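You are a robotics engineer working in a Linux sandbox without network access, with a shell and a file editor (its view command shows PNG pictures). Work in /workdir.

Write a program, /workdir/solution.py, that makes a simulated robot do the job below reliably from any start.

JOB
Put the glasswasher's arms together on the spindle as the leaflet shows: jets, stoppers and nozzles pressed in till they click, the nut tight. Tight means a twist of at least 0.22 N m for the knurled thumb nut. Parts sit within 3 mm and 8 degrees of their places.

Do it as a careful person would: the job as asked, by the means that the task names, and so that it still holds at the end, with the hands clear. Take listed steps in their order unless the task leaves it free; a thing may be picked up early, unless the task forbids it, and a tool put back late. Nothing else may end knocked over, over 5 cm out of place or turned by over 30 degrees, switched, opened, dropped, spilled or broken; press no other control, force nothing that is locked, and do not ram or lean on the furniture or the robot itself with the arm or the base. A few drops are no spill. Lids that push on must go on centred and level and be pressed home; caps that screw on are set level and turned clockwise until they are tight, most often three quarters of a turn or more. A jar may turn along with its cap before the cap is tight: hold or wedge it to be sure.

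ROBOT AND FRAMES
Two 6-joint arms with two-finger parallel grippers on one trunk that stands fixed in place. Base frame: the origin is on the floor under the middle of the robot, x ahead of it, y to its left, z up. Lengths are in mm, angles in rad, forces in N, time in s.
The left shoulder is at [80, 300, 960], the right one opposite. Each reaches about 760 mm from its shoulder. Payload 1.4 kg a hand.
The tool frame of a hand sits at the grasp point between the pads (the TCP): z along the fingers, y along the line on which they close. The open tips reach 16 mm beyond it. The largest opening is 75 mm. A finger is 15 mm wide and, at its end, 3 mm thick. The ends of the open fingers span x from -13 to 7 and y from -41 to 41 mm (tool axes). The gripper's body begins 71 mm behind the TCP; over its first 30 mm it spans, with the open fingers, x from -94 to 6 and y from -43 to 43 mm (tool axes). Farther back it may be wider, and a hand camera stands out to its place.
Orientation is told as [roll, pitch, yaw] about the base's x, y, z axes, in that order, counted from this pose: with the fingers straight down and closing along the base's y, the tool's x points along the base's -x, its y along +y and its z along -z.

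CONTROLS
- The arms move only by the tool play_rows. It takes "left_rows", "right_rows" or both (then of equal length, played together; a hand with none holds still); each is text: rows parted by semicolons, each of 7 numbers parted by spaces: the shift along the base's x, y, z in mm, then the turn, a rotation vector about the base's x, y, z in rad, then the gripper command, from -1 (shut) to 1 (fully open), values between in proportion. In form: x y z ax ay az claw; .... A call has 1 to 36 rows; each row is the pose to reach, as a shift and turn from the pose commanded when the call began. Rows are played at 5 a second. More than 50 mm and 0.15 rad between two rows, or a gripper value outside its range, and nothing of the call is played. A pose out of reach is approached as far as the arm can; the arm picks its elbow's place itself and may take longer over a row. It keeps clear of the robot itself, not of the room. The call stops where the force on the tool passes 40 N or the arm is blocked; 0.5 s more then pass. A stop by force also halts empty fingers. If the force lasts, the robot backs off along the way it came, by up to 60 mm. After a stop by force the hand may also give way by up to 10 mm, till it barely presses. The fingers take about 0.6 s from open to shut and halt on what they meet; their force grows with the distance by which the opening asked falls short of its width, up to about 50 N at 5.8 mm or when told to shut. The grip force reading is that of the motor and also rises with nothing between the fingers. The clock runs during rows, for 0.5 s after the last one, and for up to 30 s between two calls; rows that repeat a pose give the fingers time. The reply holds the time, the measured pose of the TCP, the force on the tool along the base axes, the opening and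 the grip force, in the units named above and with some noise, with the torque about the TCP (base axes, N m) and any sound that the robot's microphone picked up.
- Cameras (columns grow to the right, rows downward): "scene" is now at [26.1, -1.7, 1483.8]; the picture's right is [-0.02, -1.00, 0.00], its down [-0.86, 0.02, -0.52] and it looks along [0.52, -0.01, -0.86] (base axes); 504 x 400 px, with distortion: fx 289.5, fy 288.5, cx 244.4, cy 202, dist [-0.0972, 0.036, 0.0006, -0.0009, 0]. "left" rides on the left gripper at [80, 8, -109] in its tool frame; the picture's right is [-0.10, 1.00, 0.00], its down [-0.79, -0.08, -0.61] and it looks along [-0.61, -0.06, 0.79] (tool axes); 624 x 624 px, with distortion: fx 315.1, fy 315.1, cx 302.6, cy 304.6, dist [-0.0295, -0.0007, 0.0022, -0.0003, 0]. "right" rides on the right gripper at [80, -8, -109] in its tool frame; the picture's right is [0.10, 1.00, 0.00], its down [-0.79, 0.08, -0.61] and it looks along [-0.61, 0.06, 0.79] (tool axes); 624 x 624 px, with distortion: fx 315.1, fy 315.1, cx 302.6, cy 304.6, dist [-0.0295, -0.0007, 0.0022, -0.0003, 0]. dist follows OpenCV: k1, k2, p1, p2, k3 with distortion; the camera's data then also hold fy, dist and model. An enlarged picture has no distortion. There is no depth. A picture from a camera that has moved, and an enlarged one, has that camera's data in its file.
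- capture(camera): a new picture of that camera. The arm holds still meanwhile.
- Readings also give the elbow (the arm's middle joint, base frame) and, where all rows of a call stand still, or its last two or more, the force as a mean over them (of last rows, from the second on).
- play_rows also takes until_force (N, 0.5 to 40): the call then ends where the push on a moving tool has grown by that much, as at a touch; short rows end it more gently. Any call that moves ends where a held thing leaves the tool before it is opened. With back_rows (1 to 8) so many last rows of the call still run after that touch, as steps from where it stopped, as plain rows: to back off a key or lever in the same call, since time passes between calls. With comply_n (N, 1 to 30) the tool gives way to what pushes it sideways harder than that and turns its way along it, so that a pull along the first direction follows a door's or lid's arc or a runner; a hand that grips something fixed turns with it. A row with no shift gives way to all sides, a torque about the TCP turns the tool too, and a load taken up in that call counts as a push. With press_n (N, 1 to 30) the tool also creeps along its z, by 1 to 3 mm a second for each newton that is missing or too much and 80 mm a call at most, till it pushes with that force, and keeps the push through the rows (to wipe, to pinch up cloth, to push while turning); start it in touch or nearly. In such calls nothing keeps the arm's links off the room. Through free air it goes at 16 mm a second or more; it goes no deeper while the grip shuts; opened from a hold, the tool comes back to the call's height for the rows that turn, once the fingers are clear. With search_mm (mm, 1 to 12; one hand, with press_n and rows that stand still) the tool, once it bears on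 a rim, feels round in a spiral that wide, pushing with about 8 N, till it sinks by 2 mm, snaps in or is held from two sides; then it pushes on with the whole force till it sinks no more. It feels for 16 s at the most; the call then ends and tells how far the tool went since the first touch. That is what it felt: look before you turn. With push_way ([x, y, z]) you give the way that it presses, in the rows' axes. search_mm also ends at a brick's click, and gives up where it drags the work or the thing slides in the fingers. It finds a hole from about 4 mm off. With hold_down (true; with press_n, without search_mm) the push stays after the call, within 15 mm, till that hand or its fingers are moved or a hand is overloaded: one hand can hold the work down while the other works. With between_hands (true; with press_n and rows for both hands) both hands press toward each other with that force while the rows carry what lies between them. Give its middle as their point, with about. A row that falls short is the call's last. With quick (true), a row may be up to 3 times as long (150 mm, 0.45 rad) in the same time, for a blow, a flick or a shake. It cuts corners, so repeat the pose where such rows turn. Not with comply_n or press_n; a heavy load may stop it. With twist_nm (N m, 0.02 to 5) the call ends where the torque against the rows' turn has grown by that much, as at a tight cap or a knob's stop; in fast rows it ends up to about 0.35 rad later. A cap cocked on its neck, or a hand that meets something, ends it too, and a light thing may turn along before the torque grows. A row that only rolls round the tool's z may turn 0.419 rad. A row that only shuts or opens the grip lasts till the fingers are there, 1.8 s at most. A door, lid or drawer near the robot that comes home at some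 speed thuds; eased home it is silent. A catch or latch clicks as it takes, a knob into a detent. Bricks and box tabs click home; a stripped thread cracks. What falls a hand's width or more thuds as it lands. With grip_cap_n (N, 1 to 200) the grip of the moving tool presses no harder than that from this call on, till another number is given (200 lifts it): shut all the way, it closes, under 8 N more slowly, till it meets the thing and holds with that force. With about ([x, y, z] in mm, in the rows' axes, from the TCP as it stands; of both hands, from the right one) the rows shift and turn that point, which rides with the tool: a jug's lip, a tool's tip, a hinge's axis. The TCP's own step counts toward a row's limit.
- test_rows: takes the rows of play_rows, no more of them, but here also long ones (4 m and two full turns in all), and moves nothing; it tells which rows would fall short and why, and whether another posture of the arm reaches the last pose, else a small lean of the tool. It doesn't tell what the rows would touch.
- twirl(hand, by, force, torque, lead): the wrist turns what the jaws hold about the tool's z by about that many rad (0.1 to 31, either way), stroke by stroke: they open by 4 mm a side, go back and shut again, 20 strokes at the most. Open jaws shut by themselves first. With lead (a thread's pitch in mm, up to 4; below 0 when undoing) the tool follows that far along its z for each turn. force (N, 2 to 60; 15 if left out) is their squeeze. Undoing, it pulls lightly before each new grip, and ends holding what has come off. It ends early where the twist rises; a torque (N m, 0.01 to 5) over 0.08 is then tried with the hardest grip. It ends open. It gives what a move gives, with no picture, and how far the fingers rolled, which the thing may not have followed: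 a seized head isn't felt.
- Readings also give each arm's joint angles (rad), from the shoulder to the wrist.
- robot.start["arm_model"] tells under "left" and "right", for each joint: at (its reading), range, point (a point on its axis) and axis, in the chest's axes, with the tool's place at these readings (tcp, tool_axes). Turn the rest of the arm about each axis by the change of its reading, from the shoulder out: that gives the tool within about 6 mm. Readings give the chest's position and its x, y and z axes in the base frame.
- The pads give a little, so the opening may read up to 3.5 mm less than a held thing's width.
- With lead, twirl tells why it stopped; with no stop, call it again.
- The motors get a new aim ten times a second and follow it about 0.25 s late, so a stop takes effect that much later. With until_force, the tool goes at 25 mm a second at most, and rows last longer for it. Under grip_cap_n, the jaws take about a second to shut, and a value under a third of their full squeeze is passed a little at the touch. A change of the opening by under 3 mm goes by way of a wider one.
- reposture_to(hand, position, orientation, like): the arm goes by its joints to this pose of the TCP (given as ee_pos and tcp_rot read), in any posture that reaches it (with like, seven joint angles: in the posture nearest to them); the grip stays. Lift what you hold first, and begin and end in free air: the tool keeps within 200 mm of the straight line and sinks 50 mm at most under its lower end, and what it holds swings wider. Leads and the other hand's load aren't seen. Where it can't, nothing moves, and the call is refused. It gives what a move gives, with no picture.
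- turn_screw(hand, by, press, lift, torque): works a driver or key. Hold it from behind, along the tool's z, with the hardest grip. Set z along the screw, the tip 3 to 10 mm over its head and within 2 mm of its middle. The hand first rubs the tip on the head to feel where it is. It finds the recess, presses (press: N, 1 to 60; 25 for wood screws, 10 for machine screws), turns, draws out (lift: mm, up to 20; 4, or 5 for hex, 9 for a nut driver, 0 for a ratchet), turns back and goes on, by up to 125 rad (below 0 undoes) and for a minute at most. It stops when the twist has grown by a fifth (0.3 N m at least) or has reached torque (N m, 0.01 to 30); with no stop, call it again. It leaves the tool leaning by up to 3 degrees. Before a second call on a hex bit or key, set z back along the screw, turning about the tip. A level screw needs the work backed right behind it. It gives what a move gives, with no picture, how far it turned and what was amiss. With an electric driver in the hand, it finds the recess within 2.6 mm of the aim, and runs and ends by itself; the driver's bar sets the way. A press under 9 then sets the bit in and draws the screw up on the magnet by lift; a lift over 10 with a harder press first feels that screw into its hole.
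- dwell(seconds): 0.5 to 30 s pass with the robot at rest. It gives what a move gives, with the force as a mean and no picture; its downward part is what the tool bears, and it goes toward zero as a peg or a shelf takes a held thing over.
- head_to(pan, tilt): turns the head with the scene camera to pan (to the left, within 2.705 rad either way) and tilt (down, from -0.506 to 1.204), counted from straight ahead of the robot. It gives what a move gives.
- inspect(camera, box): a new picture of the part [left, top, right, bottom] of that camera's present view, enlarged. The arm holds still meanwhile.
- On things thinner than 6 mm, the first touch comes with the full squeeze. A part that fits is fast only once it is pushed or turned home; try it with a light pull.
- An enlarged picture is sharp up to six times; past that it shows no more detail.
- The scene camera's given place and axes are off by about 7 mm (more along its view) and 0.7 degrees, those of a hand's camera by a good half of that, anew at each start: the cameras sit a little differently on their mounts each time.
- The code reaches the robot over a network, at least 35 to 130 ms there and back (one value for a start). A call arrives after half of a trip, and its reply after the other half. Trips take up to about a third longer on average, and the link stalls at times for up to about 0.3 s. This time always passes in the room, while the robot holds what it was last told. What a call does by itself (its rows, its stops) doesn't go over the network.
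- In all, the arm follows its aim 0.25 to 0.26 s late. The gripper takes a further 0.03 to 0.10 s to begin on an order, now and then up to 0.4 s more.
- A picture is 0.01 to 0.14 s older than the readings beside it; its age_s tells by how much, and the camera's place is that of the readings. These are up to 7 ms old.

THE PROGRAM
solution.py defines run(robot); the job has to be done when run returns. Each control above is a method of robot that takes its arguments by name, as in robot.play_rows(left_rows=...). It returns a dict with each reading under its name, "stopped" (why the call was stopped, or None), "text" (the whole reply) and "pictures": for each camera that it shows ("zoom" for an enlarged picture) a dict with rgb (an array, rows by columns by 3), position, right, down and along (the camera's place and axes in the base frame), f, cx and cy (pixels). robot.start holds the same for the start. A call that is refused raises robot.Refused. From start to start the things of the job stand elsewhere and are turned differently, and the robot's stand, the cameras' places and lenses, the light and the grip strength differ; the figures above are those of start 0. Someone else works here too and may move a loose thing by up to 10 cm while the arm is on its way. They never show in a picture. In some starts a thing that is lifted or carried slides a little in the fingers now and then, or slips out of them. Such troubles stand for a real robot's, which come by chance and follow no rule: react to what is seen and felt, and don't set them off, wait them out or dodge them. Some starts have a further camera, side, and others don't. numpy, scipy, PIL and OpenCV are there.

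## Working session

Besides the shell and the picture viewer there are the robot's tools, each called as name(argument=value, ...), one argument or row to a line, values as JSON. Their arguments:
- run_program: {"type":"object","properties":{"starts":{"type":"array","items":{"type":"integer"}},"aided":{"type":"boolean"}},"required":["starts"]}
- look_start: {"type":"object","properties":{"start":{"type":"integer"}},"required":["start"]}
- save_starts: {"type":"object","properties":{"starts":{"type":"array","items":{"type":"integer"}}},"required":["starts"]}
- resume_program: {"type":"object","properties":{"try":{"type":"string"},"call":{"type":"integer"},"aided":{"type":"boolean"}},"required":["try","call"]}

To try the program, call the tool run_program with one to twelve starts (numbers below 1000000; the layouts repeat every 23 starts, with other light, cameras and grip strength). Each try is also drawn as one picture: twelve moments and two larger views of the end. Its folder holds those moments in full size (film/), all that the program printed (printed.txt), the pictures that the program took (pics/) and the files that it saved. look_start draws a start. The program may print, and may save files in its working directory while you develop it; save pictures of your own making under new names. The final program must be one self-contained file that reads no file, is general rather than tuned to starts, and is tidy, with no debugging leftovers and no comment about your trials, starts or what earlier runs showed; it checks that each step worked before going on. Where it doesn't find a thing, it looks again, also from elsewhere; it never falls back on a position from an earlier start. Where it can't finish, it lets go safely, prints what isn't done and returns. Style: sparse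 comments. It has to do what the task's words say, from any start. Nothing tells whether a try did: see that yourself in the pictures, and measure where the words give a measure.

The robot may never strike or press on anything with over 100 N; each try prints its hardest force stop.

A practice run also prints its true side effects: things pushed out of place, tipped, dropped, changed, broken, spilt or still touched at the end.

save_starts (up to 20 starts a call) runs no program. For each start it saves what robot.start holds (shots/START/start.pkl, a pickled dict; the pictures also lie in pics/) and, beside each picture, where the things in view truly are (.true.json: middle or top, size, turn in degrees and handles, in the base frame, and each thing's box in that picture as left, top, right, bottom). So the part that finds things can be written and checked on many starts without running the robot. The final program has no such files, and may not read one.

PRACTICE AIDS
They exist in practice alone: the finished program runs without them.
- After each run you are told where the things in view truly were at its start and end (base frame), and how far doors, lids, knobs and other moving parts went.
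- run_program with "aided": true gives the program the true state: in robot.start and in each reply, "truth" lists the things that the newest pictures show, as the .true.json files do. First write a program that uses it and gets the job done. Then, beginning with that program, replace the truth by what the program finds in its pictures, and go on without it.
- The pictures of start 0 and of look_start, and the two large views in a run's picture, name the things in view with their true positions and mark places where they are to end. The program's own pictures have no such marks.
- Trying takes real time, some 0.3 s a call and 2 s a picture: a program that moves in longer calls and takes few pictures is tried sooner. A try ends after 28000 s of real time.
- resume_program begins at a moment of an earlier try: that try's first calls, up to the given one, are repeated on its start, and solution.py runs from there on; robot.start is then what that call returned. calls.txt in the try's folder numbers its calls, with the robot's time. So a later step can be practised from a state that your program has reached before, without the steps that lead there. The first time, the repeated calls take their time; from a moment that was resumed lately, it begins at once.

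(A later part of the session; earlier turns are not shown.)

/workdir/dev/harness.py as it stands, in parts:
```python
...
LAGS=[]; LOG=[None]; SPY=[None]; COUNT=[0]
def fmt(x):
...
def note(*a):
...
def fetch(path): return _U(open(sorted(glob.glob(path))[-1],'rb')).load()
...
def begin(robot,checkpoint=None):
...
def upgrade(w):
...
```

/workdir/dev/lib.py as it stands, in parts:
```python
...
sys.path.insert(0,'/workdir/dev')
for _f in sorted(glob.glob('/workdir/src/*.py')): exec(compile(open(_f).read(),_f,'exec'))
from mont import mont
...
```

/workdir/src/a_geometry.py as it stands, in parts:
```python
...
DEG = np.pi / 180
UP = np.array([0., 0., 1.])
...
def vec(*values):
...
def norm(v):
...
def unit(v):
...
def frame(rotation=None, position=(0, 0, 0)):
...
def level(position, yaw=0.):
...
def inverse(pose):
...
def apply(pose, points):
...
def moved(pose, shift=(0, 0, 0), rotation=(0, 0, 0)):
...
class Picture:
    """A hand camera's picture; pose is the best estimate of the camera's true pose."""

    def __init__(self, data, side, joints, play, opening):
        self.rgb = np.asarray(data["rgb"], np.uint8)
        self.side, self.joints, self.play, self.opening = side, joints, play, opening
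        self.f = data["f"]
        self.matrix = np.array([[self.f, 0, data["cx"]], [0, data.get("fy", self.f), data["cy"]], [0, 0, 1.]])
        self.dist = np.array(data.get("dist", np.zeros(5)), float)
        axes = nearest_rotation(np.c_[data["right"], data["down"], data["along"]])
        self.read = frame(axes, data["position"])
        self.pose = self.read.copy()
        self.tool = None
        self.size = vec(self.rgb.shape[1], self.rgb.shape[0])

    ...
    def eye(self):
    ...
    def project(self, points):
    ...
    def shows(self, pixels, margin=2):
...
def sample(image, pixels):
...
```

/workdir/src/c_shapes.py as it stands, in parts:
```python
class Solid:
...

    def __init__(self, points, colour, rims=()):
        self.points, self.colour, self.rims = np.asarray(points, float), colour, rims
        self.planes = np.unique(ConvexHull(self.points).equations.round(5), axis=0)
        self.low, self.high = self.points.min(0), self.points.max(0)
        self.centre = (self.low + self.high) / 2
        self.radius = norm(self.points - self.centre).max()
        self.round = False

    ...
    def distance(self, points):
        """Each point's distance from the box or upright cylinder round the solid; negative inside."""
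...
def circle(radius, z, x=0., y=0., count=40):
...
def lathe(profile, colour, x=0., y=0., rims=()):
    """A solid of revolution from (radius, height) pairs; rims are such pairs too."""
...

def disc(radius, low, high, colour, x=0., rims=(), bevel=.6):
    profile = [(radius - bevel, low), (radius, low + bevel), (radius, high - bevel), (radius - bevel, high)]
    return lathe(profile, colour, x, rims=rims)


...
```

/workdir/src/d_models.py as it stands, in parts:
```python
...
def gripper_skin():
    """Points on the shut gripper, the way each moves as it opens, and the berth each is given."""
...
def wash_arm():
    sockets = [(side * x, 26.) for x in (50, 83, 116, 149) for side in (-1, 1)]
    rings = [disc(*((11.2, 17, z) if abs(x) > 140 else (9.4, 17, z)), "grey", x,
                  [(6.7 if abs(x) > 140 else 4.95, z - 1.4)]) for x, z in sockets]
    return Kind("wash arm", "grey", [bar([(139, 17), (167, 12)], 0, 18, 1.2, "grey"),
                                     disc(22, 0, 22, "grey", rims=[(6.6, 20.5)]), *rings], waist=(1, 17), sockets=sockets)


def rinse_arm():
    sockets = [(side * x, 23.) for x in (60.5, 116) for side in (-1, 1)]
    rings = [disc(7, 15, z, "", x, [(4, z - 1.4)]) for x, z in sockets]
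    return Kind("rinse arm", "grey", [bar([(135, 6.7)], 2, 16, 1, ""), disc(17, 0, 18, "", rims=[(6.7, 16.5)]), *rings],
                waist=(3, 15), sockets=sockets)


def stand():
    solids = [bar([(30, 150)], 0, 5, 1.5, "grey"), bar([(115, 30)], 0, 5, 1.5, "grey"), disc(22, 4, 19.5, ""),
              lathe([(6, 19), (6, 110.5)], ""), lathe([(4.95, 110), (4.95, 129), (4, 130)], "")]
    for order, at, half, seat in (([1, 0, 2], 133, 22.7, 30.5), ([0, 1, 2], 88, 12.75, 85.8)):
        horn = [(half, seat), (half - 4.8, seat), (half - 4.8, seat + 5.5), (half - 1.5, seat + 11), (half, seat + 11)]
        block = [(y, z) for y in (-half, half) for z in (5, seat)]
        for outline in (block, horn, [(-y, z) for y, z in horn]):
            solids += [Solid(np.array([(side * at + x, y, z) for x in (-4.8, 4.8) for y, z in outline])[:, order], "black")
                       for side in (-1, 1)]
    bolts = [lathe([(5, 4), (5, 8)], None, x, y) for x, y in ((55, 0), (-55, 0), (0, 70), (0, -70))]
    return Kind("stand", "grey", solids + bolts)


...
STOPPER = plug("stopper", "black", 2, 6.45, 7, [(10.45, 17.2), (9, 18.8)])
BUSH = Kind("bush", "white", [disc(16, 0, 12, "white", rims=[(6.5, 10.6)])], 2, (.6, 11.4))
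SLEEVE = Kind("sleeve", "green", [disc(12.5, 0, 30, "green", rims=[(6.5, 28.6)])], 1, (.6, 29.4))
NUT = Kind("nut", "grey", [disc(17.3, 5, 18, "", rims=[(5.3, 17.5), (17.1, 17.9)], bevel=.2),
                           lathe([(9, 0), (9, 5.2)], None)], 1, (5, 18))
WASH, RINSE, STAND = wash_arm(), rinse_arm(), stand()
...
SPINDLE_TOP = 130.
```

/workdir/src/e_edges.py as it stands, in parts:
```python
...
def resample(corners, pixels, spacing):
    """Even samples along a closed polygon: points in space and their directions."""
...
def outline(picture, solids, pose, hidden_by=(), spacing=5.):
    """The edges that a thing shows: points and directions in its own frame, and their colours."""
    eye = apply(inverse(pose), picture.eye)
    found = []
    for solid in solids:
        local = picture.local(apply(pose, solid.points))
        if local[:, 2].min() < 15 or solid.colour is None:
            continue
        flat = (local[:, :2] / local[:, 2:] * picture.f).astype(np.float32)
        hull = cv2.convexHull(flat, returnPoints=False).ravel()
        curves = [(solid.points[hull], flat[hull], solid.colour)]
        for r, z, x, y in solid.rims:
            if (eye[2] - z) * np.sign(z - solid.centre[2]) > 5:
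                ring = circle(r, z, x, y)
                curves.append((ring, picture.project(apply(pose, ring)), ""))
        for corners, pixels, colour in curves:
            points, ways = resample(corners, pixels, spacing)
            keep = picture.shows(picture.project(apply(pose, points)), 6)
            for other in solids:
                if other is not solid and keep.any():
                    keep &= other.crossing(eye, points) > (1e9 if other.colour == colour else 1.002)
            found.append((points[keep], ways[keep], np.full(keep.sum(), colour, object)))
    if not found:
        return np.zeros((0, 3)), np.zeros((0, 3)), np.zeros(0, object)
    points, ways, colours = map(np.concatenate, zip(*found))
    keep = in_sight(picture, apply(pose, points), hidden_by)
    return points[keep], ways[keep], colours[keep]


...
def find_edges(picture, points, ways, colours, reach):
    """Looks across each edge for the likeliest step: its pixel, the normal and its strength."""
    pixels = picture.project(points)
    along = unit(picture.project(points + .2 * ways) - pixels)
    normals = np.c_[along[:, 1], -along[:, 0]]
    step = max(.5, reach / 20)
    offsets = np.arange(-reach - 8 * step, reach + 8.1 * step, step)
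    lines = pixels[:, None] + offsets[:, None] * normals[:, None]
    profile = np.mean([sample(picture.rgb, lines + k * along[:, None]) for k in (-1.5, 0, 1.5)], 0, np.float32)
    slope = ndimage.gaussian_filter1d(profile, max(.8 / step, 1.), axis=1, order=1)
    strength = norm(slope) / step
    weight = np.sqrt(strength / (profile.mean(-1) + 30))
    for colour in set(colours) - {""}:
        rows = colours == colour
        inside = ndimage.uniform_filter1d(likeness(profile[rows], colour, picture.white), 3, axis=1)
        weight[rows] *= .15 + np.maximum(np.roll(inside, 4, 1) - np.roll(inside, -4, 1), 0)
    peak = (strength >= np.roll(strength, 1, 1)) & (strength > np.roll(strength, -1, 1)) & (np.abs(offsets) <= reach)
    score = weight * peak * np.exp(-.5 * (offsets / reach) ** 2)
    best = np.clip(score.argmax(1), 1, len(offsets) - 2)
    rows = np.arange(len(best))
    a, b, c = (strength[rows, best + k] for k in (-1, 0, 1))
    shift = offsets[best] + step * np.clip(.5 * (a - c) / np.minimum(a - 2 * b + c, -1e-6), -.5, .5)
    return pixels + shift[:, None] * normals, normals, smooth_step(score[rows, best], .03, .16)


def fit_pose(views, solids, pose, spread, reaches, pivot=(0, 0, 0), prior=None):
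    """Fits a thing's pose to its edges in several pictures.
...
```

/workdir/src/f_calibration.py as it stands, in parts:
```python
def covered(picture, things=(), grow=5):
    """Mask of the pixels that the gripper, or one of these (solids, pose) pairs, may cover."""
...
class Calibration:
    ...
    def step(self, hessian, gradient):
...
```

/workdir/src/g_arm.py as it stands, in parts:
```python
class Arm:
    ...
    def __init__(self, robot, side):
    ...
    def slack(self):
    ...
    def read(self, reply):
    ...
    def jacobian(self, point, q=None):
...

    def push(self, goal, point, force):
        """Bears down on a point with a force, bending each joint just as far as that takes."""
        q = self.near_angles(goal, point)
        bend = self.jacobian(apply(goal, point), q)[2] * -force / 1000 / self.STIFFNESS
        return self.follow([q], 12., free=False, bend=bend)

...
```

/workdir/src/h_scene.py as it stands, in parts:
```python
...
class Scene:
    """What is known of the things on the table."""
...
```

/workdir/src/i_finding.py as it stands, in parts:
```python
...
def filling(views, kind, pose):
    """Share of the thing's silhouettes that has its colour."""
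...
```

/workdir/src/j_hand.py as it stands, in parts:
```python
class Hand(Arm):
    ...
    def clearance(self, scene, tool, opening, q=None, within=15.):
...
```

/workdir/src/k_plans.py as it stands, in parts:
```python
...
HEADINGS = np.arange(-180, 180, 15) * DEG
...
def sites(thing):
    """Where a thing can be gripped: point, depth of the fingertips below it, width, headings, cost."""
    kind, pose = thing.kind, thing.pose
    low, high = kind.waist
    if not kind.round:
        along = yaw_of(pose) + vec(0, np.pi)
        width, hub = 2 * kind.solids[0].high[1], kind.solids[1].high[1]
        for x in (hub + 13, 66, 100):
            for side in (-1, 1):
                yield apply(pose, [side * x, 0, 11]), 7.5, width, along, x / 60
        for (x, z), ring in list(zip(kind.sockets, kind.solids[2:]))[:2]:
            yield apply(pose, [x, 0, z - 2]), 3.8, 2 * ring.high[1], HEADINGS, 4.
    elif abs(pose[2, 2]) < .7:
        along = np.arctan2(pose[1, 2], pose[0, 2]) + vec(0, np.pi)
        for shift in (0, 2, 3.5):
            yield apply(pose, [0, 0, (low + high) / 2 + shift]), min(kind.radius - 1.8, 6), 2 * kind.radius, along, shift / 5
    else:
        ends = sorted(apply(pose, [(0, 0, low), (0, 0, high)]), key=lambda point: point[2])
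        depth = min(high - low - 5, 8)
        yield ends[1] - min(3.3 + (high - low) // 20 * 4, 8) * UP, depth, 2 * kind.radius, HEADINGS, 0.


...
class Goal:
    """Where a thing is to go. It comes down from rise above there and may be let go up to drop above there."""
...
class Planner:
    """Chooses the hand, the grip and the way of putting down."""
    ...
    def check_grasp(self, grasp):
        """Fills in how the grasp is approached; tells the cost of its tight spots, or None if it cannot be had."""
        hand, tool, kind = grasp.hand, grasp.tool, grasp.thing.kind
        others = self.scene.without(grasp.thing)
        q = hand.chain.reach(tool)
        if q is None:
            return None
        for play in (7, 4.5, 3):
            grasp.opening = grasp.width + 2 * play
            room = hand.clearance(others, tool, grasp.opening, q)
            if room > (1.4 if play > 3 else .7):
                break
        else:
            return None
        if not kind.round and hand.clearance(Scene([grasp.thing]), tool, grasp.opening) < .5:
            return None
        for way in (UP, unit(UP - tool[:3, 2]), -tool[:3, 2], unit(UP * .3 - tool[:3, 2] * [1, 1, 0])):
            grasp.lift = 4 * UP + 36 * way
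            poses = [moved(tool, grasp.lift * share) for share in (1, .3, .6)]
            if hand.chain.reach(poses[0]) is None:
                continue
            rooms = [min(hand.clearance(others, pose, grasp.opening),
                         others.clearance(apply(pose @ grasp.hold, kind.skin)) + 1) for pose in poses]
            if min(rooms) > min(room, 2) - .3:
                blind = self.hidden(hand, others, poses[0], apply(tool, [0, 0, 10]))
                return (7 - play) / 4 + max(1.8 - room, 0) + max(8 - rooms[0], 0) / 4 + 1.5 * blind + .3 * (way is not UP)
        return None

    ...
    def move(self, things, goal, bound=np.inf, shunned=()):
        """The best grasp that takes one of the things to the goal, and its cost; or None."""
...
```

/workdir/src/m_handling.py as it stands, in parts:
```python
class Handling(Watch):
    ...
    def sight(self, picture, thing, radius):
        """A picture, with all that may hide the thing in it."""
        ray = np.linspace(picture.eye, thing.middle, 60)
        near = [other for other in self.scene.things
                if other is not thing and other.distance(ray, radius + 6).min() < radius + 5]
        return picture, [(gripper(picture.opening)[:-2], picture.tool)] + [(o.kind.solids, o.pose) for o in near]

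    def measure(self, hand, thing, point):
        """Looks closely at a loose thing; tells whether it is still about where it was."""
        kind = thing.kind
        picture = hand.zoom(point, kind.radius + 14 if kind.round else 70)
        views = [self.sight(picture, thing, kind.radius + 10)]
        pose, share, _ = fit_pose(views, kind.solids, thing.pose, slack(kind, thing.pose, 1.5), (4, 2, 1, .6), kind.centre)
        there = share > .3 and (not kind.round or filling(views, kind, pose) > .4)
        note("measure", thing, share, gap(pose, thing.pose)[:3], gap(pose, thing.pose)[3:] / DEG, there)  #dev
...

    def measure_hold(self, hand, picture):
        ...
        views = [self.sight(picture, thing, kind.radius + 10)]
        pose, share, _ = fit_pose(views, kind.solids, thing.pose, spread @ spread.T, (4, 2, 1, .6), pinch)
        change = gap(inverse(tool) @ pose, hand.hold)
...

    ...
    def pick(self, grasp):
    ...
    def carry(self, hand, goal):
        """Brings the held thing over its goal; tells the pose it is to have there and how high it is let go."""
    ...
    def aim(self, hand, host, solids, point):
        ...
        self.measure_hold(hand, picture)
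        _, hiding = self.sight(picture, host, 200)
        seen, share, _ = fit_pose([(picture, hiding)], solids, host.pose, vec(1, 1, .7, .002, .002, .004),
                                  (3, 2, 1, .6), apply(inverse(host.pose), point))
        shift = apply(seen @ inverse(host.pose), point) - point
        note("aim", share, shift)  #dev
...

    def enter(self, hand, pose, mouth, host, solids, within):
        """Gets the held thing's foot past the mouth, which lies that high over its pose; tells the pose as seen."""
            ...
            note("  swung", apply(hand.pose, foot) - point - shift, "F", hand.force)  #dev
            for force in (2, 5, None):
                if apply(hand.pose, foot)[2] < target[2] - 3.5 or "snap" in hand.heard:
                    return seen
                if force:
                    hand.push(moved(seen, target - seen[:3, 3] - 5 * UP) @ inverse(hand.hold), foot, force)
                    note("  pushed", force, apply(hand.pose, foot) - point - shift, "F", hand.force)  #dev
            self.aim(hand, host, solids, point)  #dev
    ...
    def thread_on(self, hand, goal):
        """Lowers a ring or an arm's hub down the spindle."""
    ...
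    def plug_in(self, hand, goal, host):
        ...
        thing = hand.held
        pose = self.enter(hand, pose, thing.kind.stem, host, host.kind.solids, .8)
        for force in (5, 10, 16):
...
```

View /tmp/m.png

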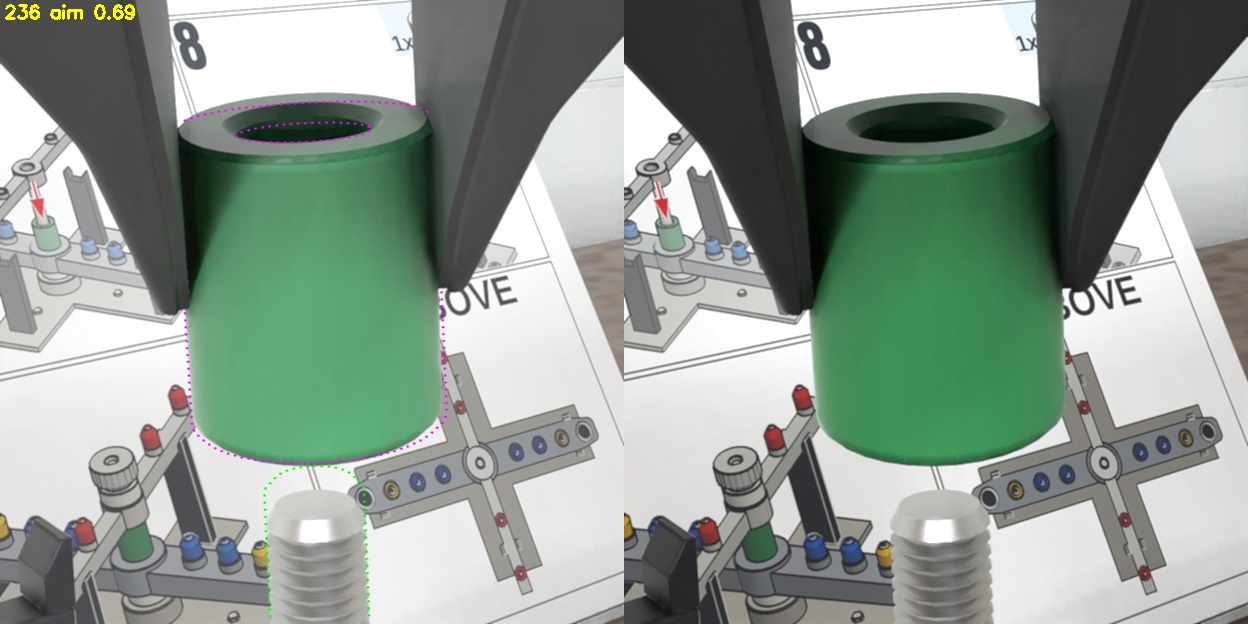

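```bash
cd /workdir; python - <<'E'
def sub(p,pairs):
    p='/workdir/src/'+p; s=open(p).read()
    for a,b in pairs:
        assert a in s,(p,a); s=s.replace(a,b)
    open(p,'w').write(s)
sub('a_geometry.py',[("        self.tool = None\n","        self.tool = None\n"),
 ('''    """A hand camera's picture; pose is the best estimate of the camera's true pose."""
''','''    """A hand camera's picture; pose is the best estimate of the camera's true pose."""

    blocked = None  # a mask of the pixels whose edges are to be ignored
''')])
sub('c_shapes.py',[("self.points, self.colour, self.rims = np.asarray(points, float), colour, rims","self.points, self.colour, self.rims, self.fine_rims = np.asarray(points, float), colour, rims, []"),
("""def disc(radius, low, high, colour, x=0., rims=(), bevel=.6):
    profile = [(radius - bevel, low), (radius, low + bevel), (radius, high - bevel), (radius - bevel, high)]
    return lathe(profile, colour, x, rims=rims)
""","""def disc(radius, low, high, colour, x=0., bore=None, chamfer=1.4, bevel=.6):
    profile = [(radius - bevel, low), (radius, low + bevel), (radius, high - bevel), (radius - bevel, high)]
    solid = lathe(profile, colour, x, rims=[(bore, high - chamfer)] if bore else [])
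    if bore:
        solid.fine_rims = [(bore + chamfer, high, x, 0), (radius - bevel / 2, high - bevel / 2, x, 0)]
    return solid
""")])
sub('d_models.py',[("""    rings = [disc(*((11.2, 17, z) if abs(x) > 140 else (9.4, 17, z)), "grey", x,
                  [(6.7 if abs(x) > 140 else 4.95, z - 1.4)]) for x, z in sockets]""",
"""    rings = [disc(11.2, 17.4, z, "grey", x, 6.7) if abs(x) > 140 else disc(9.4, 17.4, z, "grey", x, 4.95)
             for x, z in sockets]"""),
('disc(22, 0, 22, "grey", rims=[(6.6, 20.5)])','disc(22, 0, 22, "grey", bore=6.6)'),
('disc(7, 15, z, "", x, [(4, z - 1.4)])','disc(7, 15.4, z, "", x, 4)'),
('disc(17, 0, 18, "", rims=[(6.7, 16.5)])','disc(17, 0, 18, "", bore=6.7)'),
('"white", rims=[(6.5, 10.6)])','"white", bore=6.5)'),('"green", rims=[(6.5, 28.6)])','"green", bore=6.5)'),
('disc(17.3, 5, 18, "", rims=[(5.3, 17.5), (17.1, 17.9)], bevel=.2),\n                           lathe(','lathe([(17.3, 5), (17.3, 18)], "", rims=[(5.3, 18), (17.2, 18)]),\n                           lathe('),
("(4.95, 129), (4, 130)","(4.95, 128), (3.8, 130)")])
sub('e_edges.py',[("""        for r, z, x, y in solid.rims:
            if (eye[2] - z) * np.sign(z - solid.centre[2]) > 5:
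                ring = circle(r, z, x, y)
                curves.append((ring, picture.project(apply(pose, ring)), ""))
        for corners, pixels, colour in curves:
            points, ways = resample(corners, pixels, spacing)
            keep = picture.shows(picture.project(apply(pose, points)), 6)
""","""        for r, z, x, y in solid.rims + solid.fine_rims * (picture.f > 600):
            if eye[2] - z > 5:
                ring = circle(r, z, x, y)
                curves.append((ring, picture.project(apply(pose, ring)), ""))
        for number, (corners, pixels, colour) in enumerate(curves):
            points, ways = resample(corners, pixels, spacing)
            pixels = picture.project(apply(pose, points))
            keep = picture.shows(pixels, 6)
            if picture.blocked is not None:
                keep &= sample(picture.blocked, pixels[None])[0] == 0
            if number == 1 and picture.f > 600:  # the near side of a bore lies behind its lip
                rays = unit(eye - points)
                keep &= (rays * unit((points - solid.centre) * [1, 1, 0])).sum(1) < rays[:, 2]
"""),
("""    peak = (strength >=""","""    if picture.blocked is not None:
        weight *= sample(picture.blocked, lines) == 0
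    peak = (strength >="""),
])
sub('c_shapes.py',[("def __init__(self, points, colour, rims=()):","def __init__(self, points, colour, rims=()):"),
("np.asarray(points, float), colour, rims, []","np.asarray(points, float), colour, list(rims), []")])
open('/workdir/src/e_edges.py','a').write('''

def close_fit(views, solids, pose, spread, pivot):
    """Fits a pose in close-ups: from the expected one and, unless that fits well, from others round it."""
    spread = np.diag(spread) if np.ndim(spread) == 1 else spread
    covariance, hinge = spread @ spread.T, frame(position=pivot)
    lever = max(norm(solid.points - pivot).max() for solid in solids)
    best = fit_pose(views, solids, pose, covariance, (1.2, .8, .6), pivot)[:2]
    offsets = sorted(spread.T, key=lambda offset: -norm(offset[:3]) - lever * norm(offset[3:]))[:4]
    for offset in [np.zeros(6)] + [sign * offset for offset in offsets for sign in (-2, 2)]:
        if best[1] > .82:
            break
        start = moved(pose @ hinge, offset[:3], offset[3:]) @ inverse(hinge)
        found = fit_pose(views, solids, start, covariance, (2.5, 1.4, .8, .6), pivot, pose)[:2]
        if found[1] > best[1] + .04:
            best = found
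    return best
''')
sub('m_handling.py',[
('''        """A picture, with all that may hide the thing in it."""
''','''        """A close-up, with all that may hide the thing in it."""
        held = [(hand.held.kind.solids, hand.held.pose) for hand in self.hands if hand.held not in (None, thing)]
        picture = copy(picture)
        picture.blocked = covered(picture, held, int(picture.f / 220))
'''),
("pose, share, _ = fit_pose(views, kind.solids, thing.pose, slack(kind, thing.pose, 1.5), (4, 2, 1, .6), kind.centre)\n        there = share > .3 and (not kind.round or filling(views, kind, pose) > .4)",
 "pose, share = close_fit(views, kind.solids, thing.pose, slack(kind, thing.pose, 1.5), kind.centre)\n        there = share > .55 or share > .3 and (not kind.round or filling(views, kind, pose) > .4)"),
("pose, share, _ = fit_pose(views, kind.solids, thing.pose, spread @ spread.T, (4, 2, 1, .6), pinch)","pose, share = close_fit(views, kind.solids, thing.pose, spread, pinch)"),
("""        _, hiding = self.sight(picture, host, 200)
        seen, share, _ = fit_pose([(picture, hiding)], solids, host.pose, vec(1, 1, .7, .002, .002, .004),
                                  (3, 2, 1, .6), apply(inverse(host.pose), point))
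""","""        seen, share = close_fit([self.sight(picture, host, 200)], solids, host.pose, vec(1, 1, .7, .002, .002, .004),
                                apply(inverse(host.pose), point))
"""),
("""            for force in (2, 5, None):""","""            for give in (5, 14, None):"""),
("""                if force:
                    hand.push(moved(seen, target - seen[:3, 3] - 5 * UP) @ inverse(hand.hold), foot, force)
                    note("  pushed", force,""","""                if give:
                    hand.push(moved(seen, target - seen[:3, 3] - 5 * UP) @ inverse(hand.hold), foot, give / hand.give(foot))
                    note("  pushed", give / hand.give(foot),"""),
("""        pose = self.enter(hand, pose, thing.kind.stem, host, host.kind.solids, .8)""",
"""        ring = copy(min(host.kind.solids, key=lambda solid: norm(apply(host.pose, solid.centre) - pose[:3, 3])))
        ring.colour = ""
        pose = self.enter(hand, pose, thing.kind.stem, host, [ring], .8)"""),
])
sub('g_arm.py',[('''    def push(self''','''    def give(self, point):
        """How far a point of the tool yields to an upward push, in mm a newton."""
        return (self.jacobian(apply(self.pose, point))[2] ** 2 / self.STIFFNESS).sum() / 1000

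    def push(self''')])
sub('k_plans.py',[("""        for (x, z), ring in list(zip(kind.sockets, kind.solids[2:]))[:2]:
            yield apply(pose, [x, 0, z - 2]), 3.8, 2 * ring.high[1], HEADINGS, 4.
""","""        for skew_angle in vec(0, 12, 24, 33, 42, -12, -24, -33, -42) * DEG:
            yield apply(pose, [0, 0, 12]), 8.5, 2 * hub, along + skew_angle, .8 + skew_angle ** 2
"""),
("""        if not kind.round and hand.clearance(Scene([grasp.thing]), tool, grasp.opening) < .5:
            return None
""","""        if not kind.round:
            points, ways, _ = gripper_skin()
            shut = apply(inverse(grasp.hold), points + grasp.width * ways)
            beside = [solid for solid in kind.solids if solid.distance(shut).min() > -.2 or 2 * solid.high[1] != grasp.width]
            if hand.clearance(Scene([grasp.thing]), tool, grasp.opening) < .5 or any(
                    solid.distance(shut).min() < 1.5 for solid in beside if 2 * solid.high[1] != grasp.width):
                return None
""")])
sub('k_plans.py',[("""            beside = [solid for solid in kind.solids if solid.distance(shut).min() > -.2 or 2 * solid.high[1] != grasp.width]
            if hand.clearance(Scene([grasp.thing]), tool, grasp.opening) < .5 or any(
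                    solid.distance(shut).min() < 1.5 for solid in beside if 2 * solid.high[1] != grasp.width):
                return None
""","""            beside = [solid for solid in kind.solids[:2] if 2 * solid.high[1] != grasp.width]
            if (hand.clearance(Scene([grasp.thing]), tool, grasp.opening) < .5
                    or any(solid.distance(shut).min() < 1.5 for solid in beside)):
                return None
""")])
E
cat > solution.py <<'E'
exec(open('/workdir/dev/lib.py').read())
def run(robot):
    w=upgrade(begin(robot,'/workdir/runs/025_start0/keep/*step.pkl'))
    S=w.stand.pose
    try:
        for kind,h in ((RINSE,83.5),(BUSH,101.5)):
            yaws={WASH:(90,-90),RINSE:(0,180)}.get(kind,(0,))
            g=Goal([S@level([0,0,h],y*DEG) for y in yaws],SPINDLE_TOP+22-h,0,kind.round)
            gr,c=Planner(w.hands,w.scene).move([t for t in w.scene.of(kind) if not t.fitted],g)
            w.pick(gr); note('left',w.thread_on(gr.hand,g)); w.measure(gr.hand,gr.thing,gr.thing.middle); keep('step',w)
        g=Goal([S@level([0,0,120])],32,0,True)
        gr,c=Planner(w.hands,w.scene).move(w.scene.of(NUT),g); hand=gr.hand
        w.pick(gr); pose,_=w.carry(hand,g); keep('nut',(w,hand,pose))
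    except Exception: note(traceback.format_exc())
    keep('lags',LAGS)
E
python - <<'E'
exec(open('/workdir/dev/lib.py').read())
for f in ['025_start0/keep/*step.pkl']+[f'020_start{k}/keep/*watch.pkl' for k in (3,4)]:
  w=upgrade(fetch('/workdir/runs/'+f)); S=w.stand.pose
  for kind,h,yaws in ((RINSE,83.5,(0,180)),(WASH,31.5,(90,-90))):
    g=Goal([S@level([0,0,h],y*DEG) for y in yaws],SPINDLE_TOP+22-h,0,False)
    r=Planner(w.hands,w.scene).move(w.scene.of(kind),g)
    print(f,kind.name,r and (r[0].hand.side,fmt(r[0].tool),r[0].width,r[1]))
E
```

```text
025_start0/keep/*step.pkl rinse arm ('left', 'T[622.  357.7 759. ] h53 l38', np.float64(34.0), np.float64(2.392159982252408))
025_start0/keep/*step.pkl wash arm None
020_start3/keep/*watch.pkl rinse arm ('left', 'T[542.2 337.4 759.2] h6 l38', np.float64(13.4), np.float64(1.7792280222766947))
020_start3/keep/*watch.pkl wash arm None
020_start4/keep/*watch.pkl rinse arm None
020_start4/keep/*watch.pkl wash arm ('left', 'T[477.3 192.5 759.7] h-2 l45', np.float64(34.0), np.float64(3.17407533302248))
```

```bash
cd /workdir; ls -la . src dev; wc -l src/*; cat solution.py
```

```text
.:
total 44
drwxr-xr-x  8 agent agent 4096 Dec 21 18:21 .
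drwxr-xr-x 22 root  root  4096 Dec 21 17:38 ..
drwxr-xr-x  3 agent agent 4096 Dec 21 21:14 dev
drwxr-xr-x  2 agent agent 4096 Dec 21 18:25 pics
drwxr-xr-x 38 agent agent 4096 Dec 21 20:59 runs
drwxr-xr-x 22 agent agent 4096 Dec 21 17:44 shots
-rw-r--r--  1 agent agent  840 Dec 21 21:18 solution.py
drwxr-xr-x  2 agent agent 4096 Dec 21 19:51 src
drwxr-xr-x  3 agent agent 4096 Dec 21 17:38 start0

dev:
total 29760
drwxr-xr-x 3 agent agent     4096 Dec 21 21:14 .
drwxr-xr-x 8 agent agent     4096 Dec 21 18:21 ..
drwxr-xr-x 2 agent agent     4096 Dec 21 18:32 __pycache__
-rw-r--r-- 1 agent agent     2712 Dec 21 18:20 ard.py
-rw-r--r-- 1 agent agent     1996 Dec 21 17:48 base.py
-rw-r--r-- 1 agent agent 30399292 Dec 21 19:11 c0.pkl
-rw-r--r-- 1 agent agent      503 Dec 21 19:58 dbg.py
-rw-r--r-- 1 agent agent     2237 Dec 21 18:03 fit.py
-rw-r--r-- 1 agent agent     3389 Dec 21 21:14 harness.py
-rw-r--r-- 1 agent agent     1270 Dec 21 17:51 kin.py
-rw-r--r-- 1 agent agent     1839 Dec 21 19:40 lib.py
-rw-r--r-- 1 agent agent     2970 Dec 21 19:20 measure.py
-rw-r--r-- 1 agent agent      729 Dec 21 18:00 mont.py
-rw-r--r-- 1 agent agent      301 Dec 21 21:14 pick.py
-rw-r--r-- 1 agent agent     6997 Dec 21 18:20 sfm.py
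-rw-r--r-- 1 agent agent     1802 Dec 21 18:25 t_cal.py
-rw-r--r-- 1 agent agent     1705 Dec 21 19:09 t_cal2.py
-rw-r--r-- 1 agent agent     1988 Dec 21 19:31 t_find.py

src:
total 124
drwxr-xr-x 2 agent agent 4096 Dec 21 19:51 .
drwxr-xr-x 8 agent agent 4096 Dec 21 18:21 ..
-rw-r--r-- 1 agent agent 5188 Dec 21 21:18 a_geometry.py
-rw-r--r-- 1 agent agent 6663 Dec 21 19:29 b_kinematics.py
-rw-r--r-- 1 agent agent 3683 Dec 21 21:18 c_shapes.py
-rw-r--r-- 1 agent agent 5338 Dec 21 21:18 d_models.py
-rw-r--r-- 1 agent agent 8921 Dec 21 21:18 e_edges.py
-rw-r--r-- 1 agent agent 9420 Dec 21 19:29 f_calibration.py
-rw-r--r-- 1 agent agent 9823 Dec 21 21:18 g_arm.py
-rw-r--r-- 1 agent agent 3485 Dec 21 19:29 h_scene.py
-rw-r--r-- 1 agent agent 8930 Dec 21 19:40 i_finding.py
-rw-r--r-- 1 agent agent 5241 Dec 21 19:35 j_hand.py
-rw-r--r-- 1 agent agent 9119 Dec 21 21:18 k_plans.py
-rw-r--r-- 1 agent agent 3432 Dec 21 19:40 l_watch.py
-rw-r--r-- 1 agent agent 9368 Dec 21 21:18 m_handling.py
  171 src/a_geometry.py
  136 src/b_kinematics.py
   75 src/c_shapes.py
   95 src/d_models.py
  168 src/e_edges.py
  170 src/f_calibration.py
  196 src/g_arm.py
   81 src/h_scene.py
  168 src/i_finding.py
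  108 src/j_hand.py
  183 src/k_plans.py
   82 src/l_watch.py
  171 src/m_handling.py
 1804 total
exec(open('/workdir/dev/lib.py').read())
def run(robot):
    w=upgrade(begin(robot,'/workdir/runs/025_start0/keep/*step.pkl'))
    S=w.stand.pose
    try:
        for kind,h in ((RINSE,83.5),(BUSH,101.5)):
            yaws={WASH:(90,-90),RINSE:(0,180)}.get(kind,(0,))
            g=Goal([S@level([0,0,h],y*DEG) for y in yaws],SPINDLE_TOP+22-h,0,kind.round)
            gr,c=Planner(w.hands,w.scene).move([t for t in w.scene.of(kind) if not t.fitted],g)
            w.pick(gr); note('left',w.thread_on(gr.hand,g)); w.measure(gr.hand,gr.thing,gr.thing.middle); keep('step',w)
        g=Goal([S@level([0,0,120])],32,0,True)
        gr,c=Planner(w.hands,w.scene).move(w.scene.of(NUT),g); hand=gr.hand
        w.pick(gr); pose,_=w.carry(hand,g); keep('nut',(w,hand,pose))
    except Exception: note(traceback.format_exc())
    keep('lags',LAGS)
```

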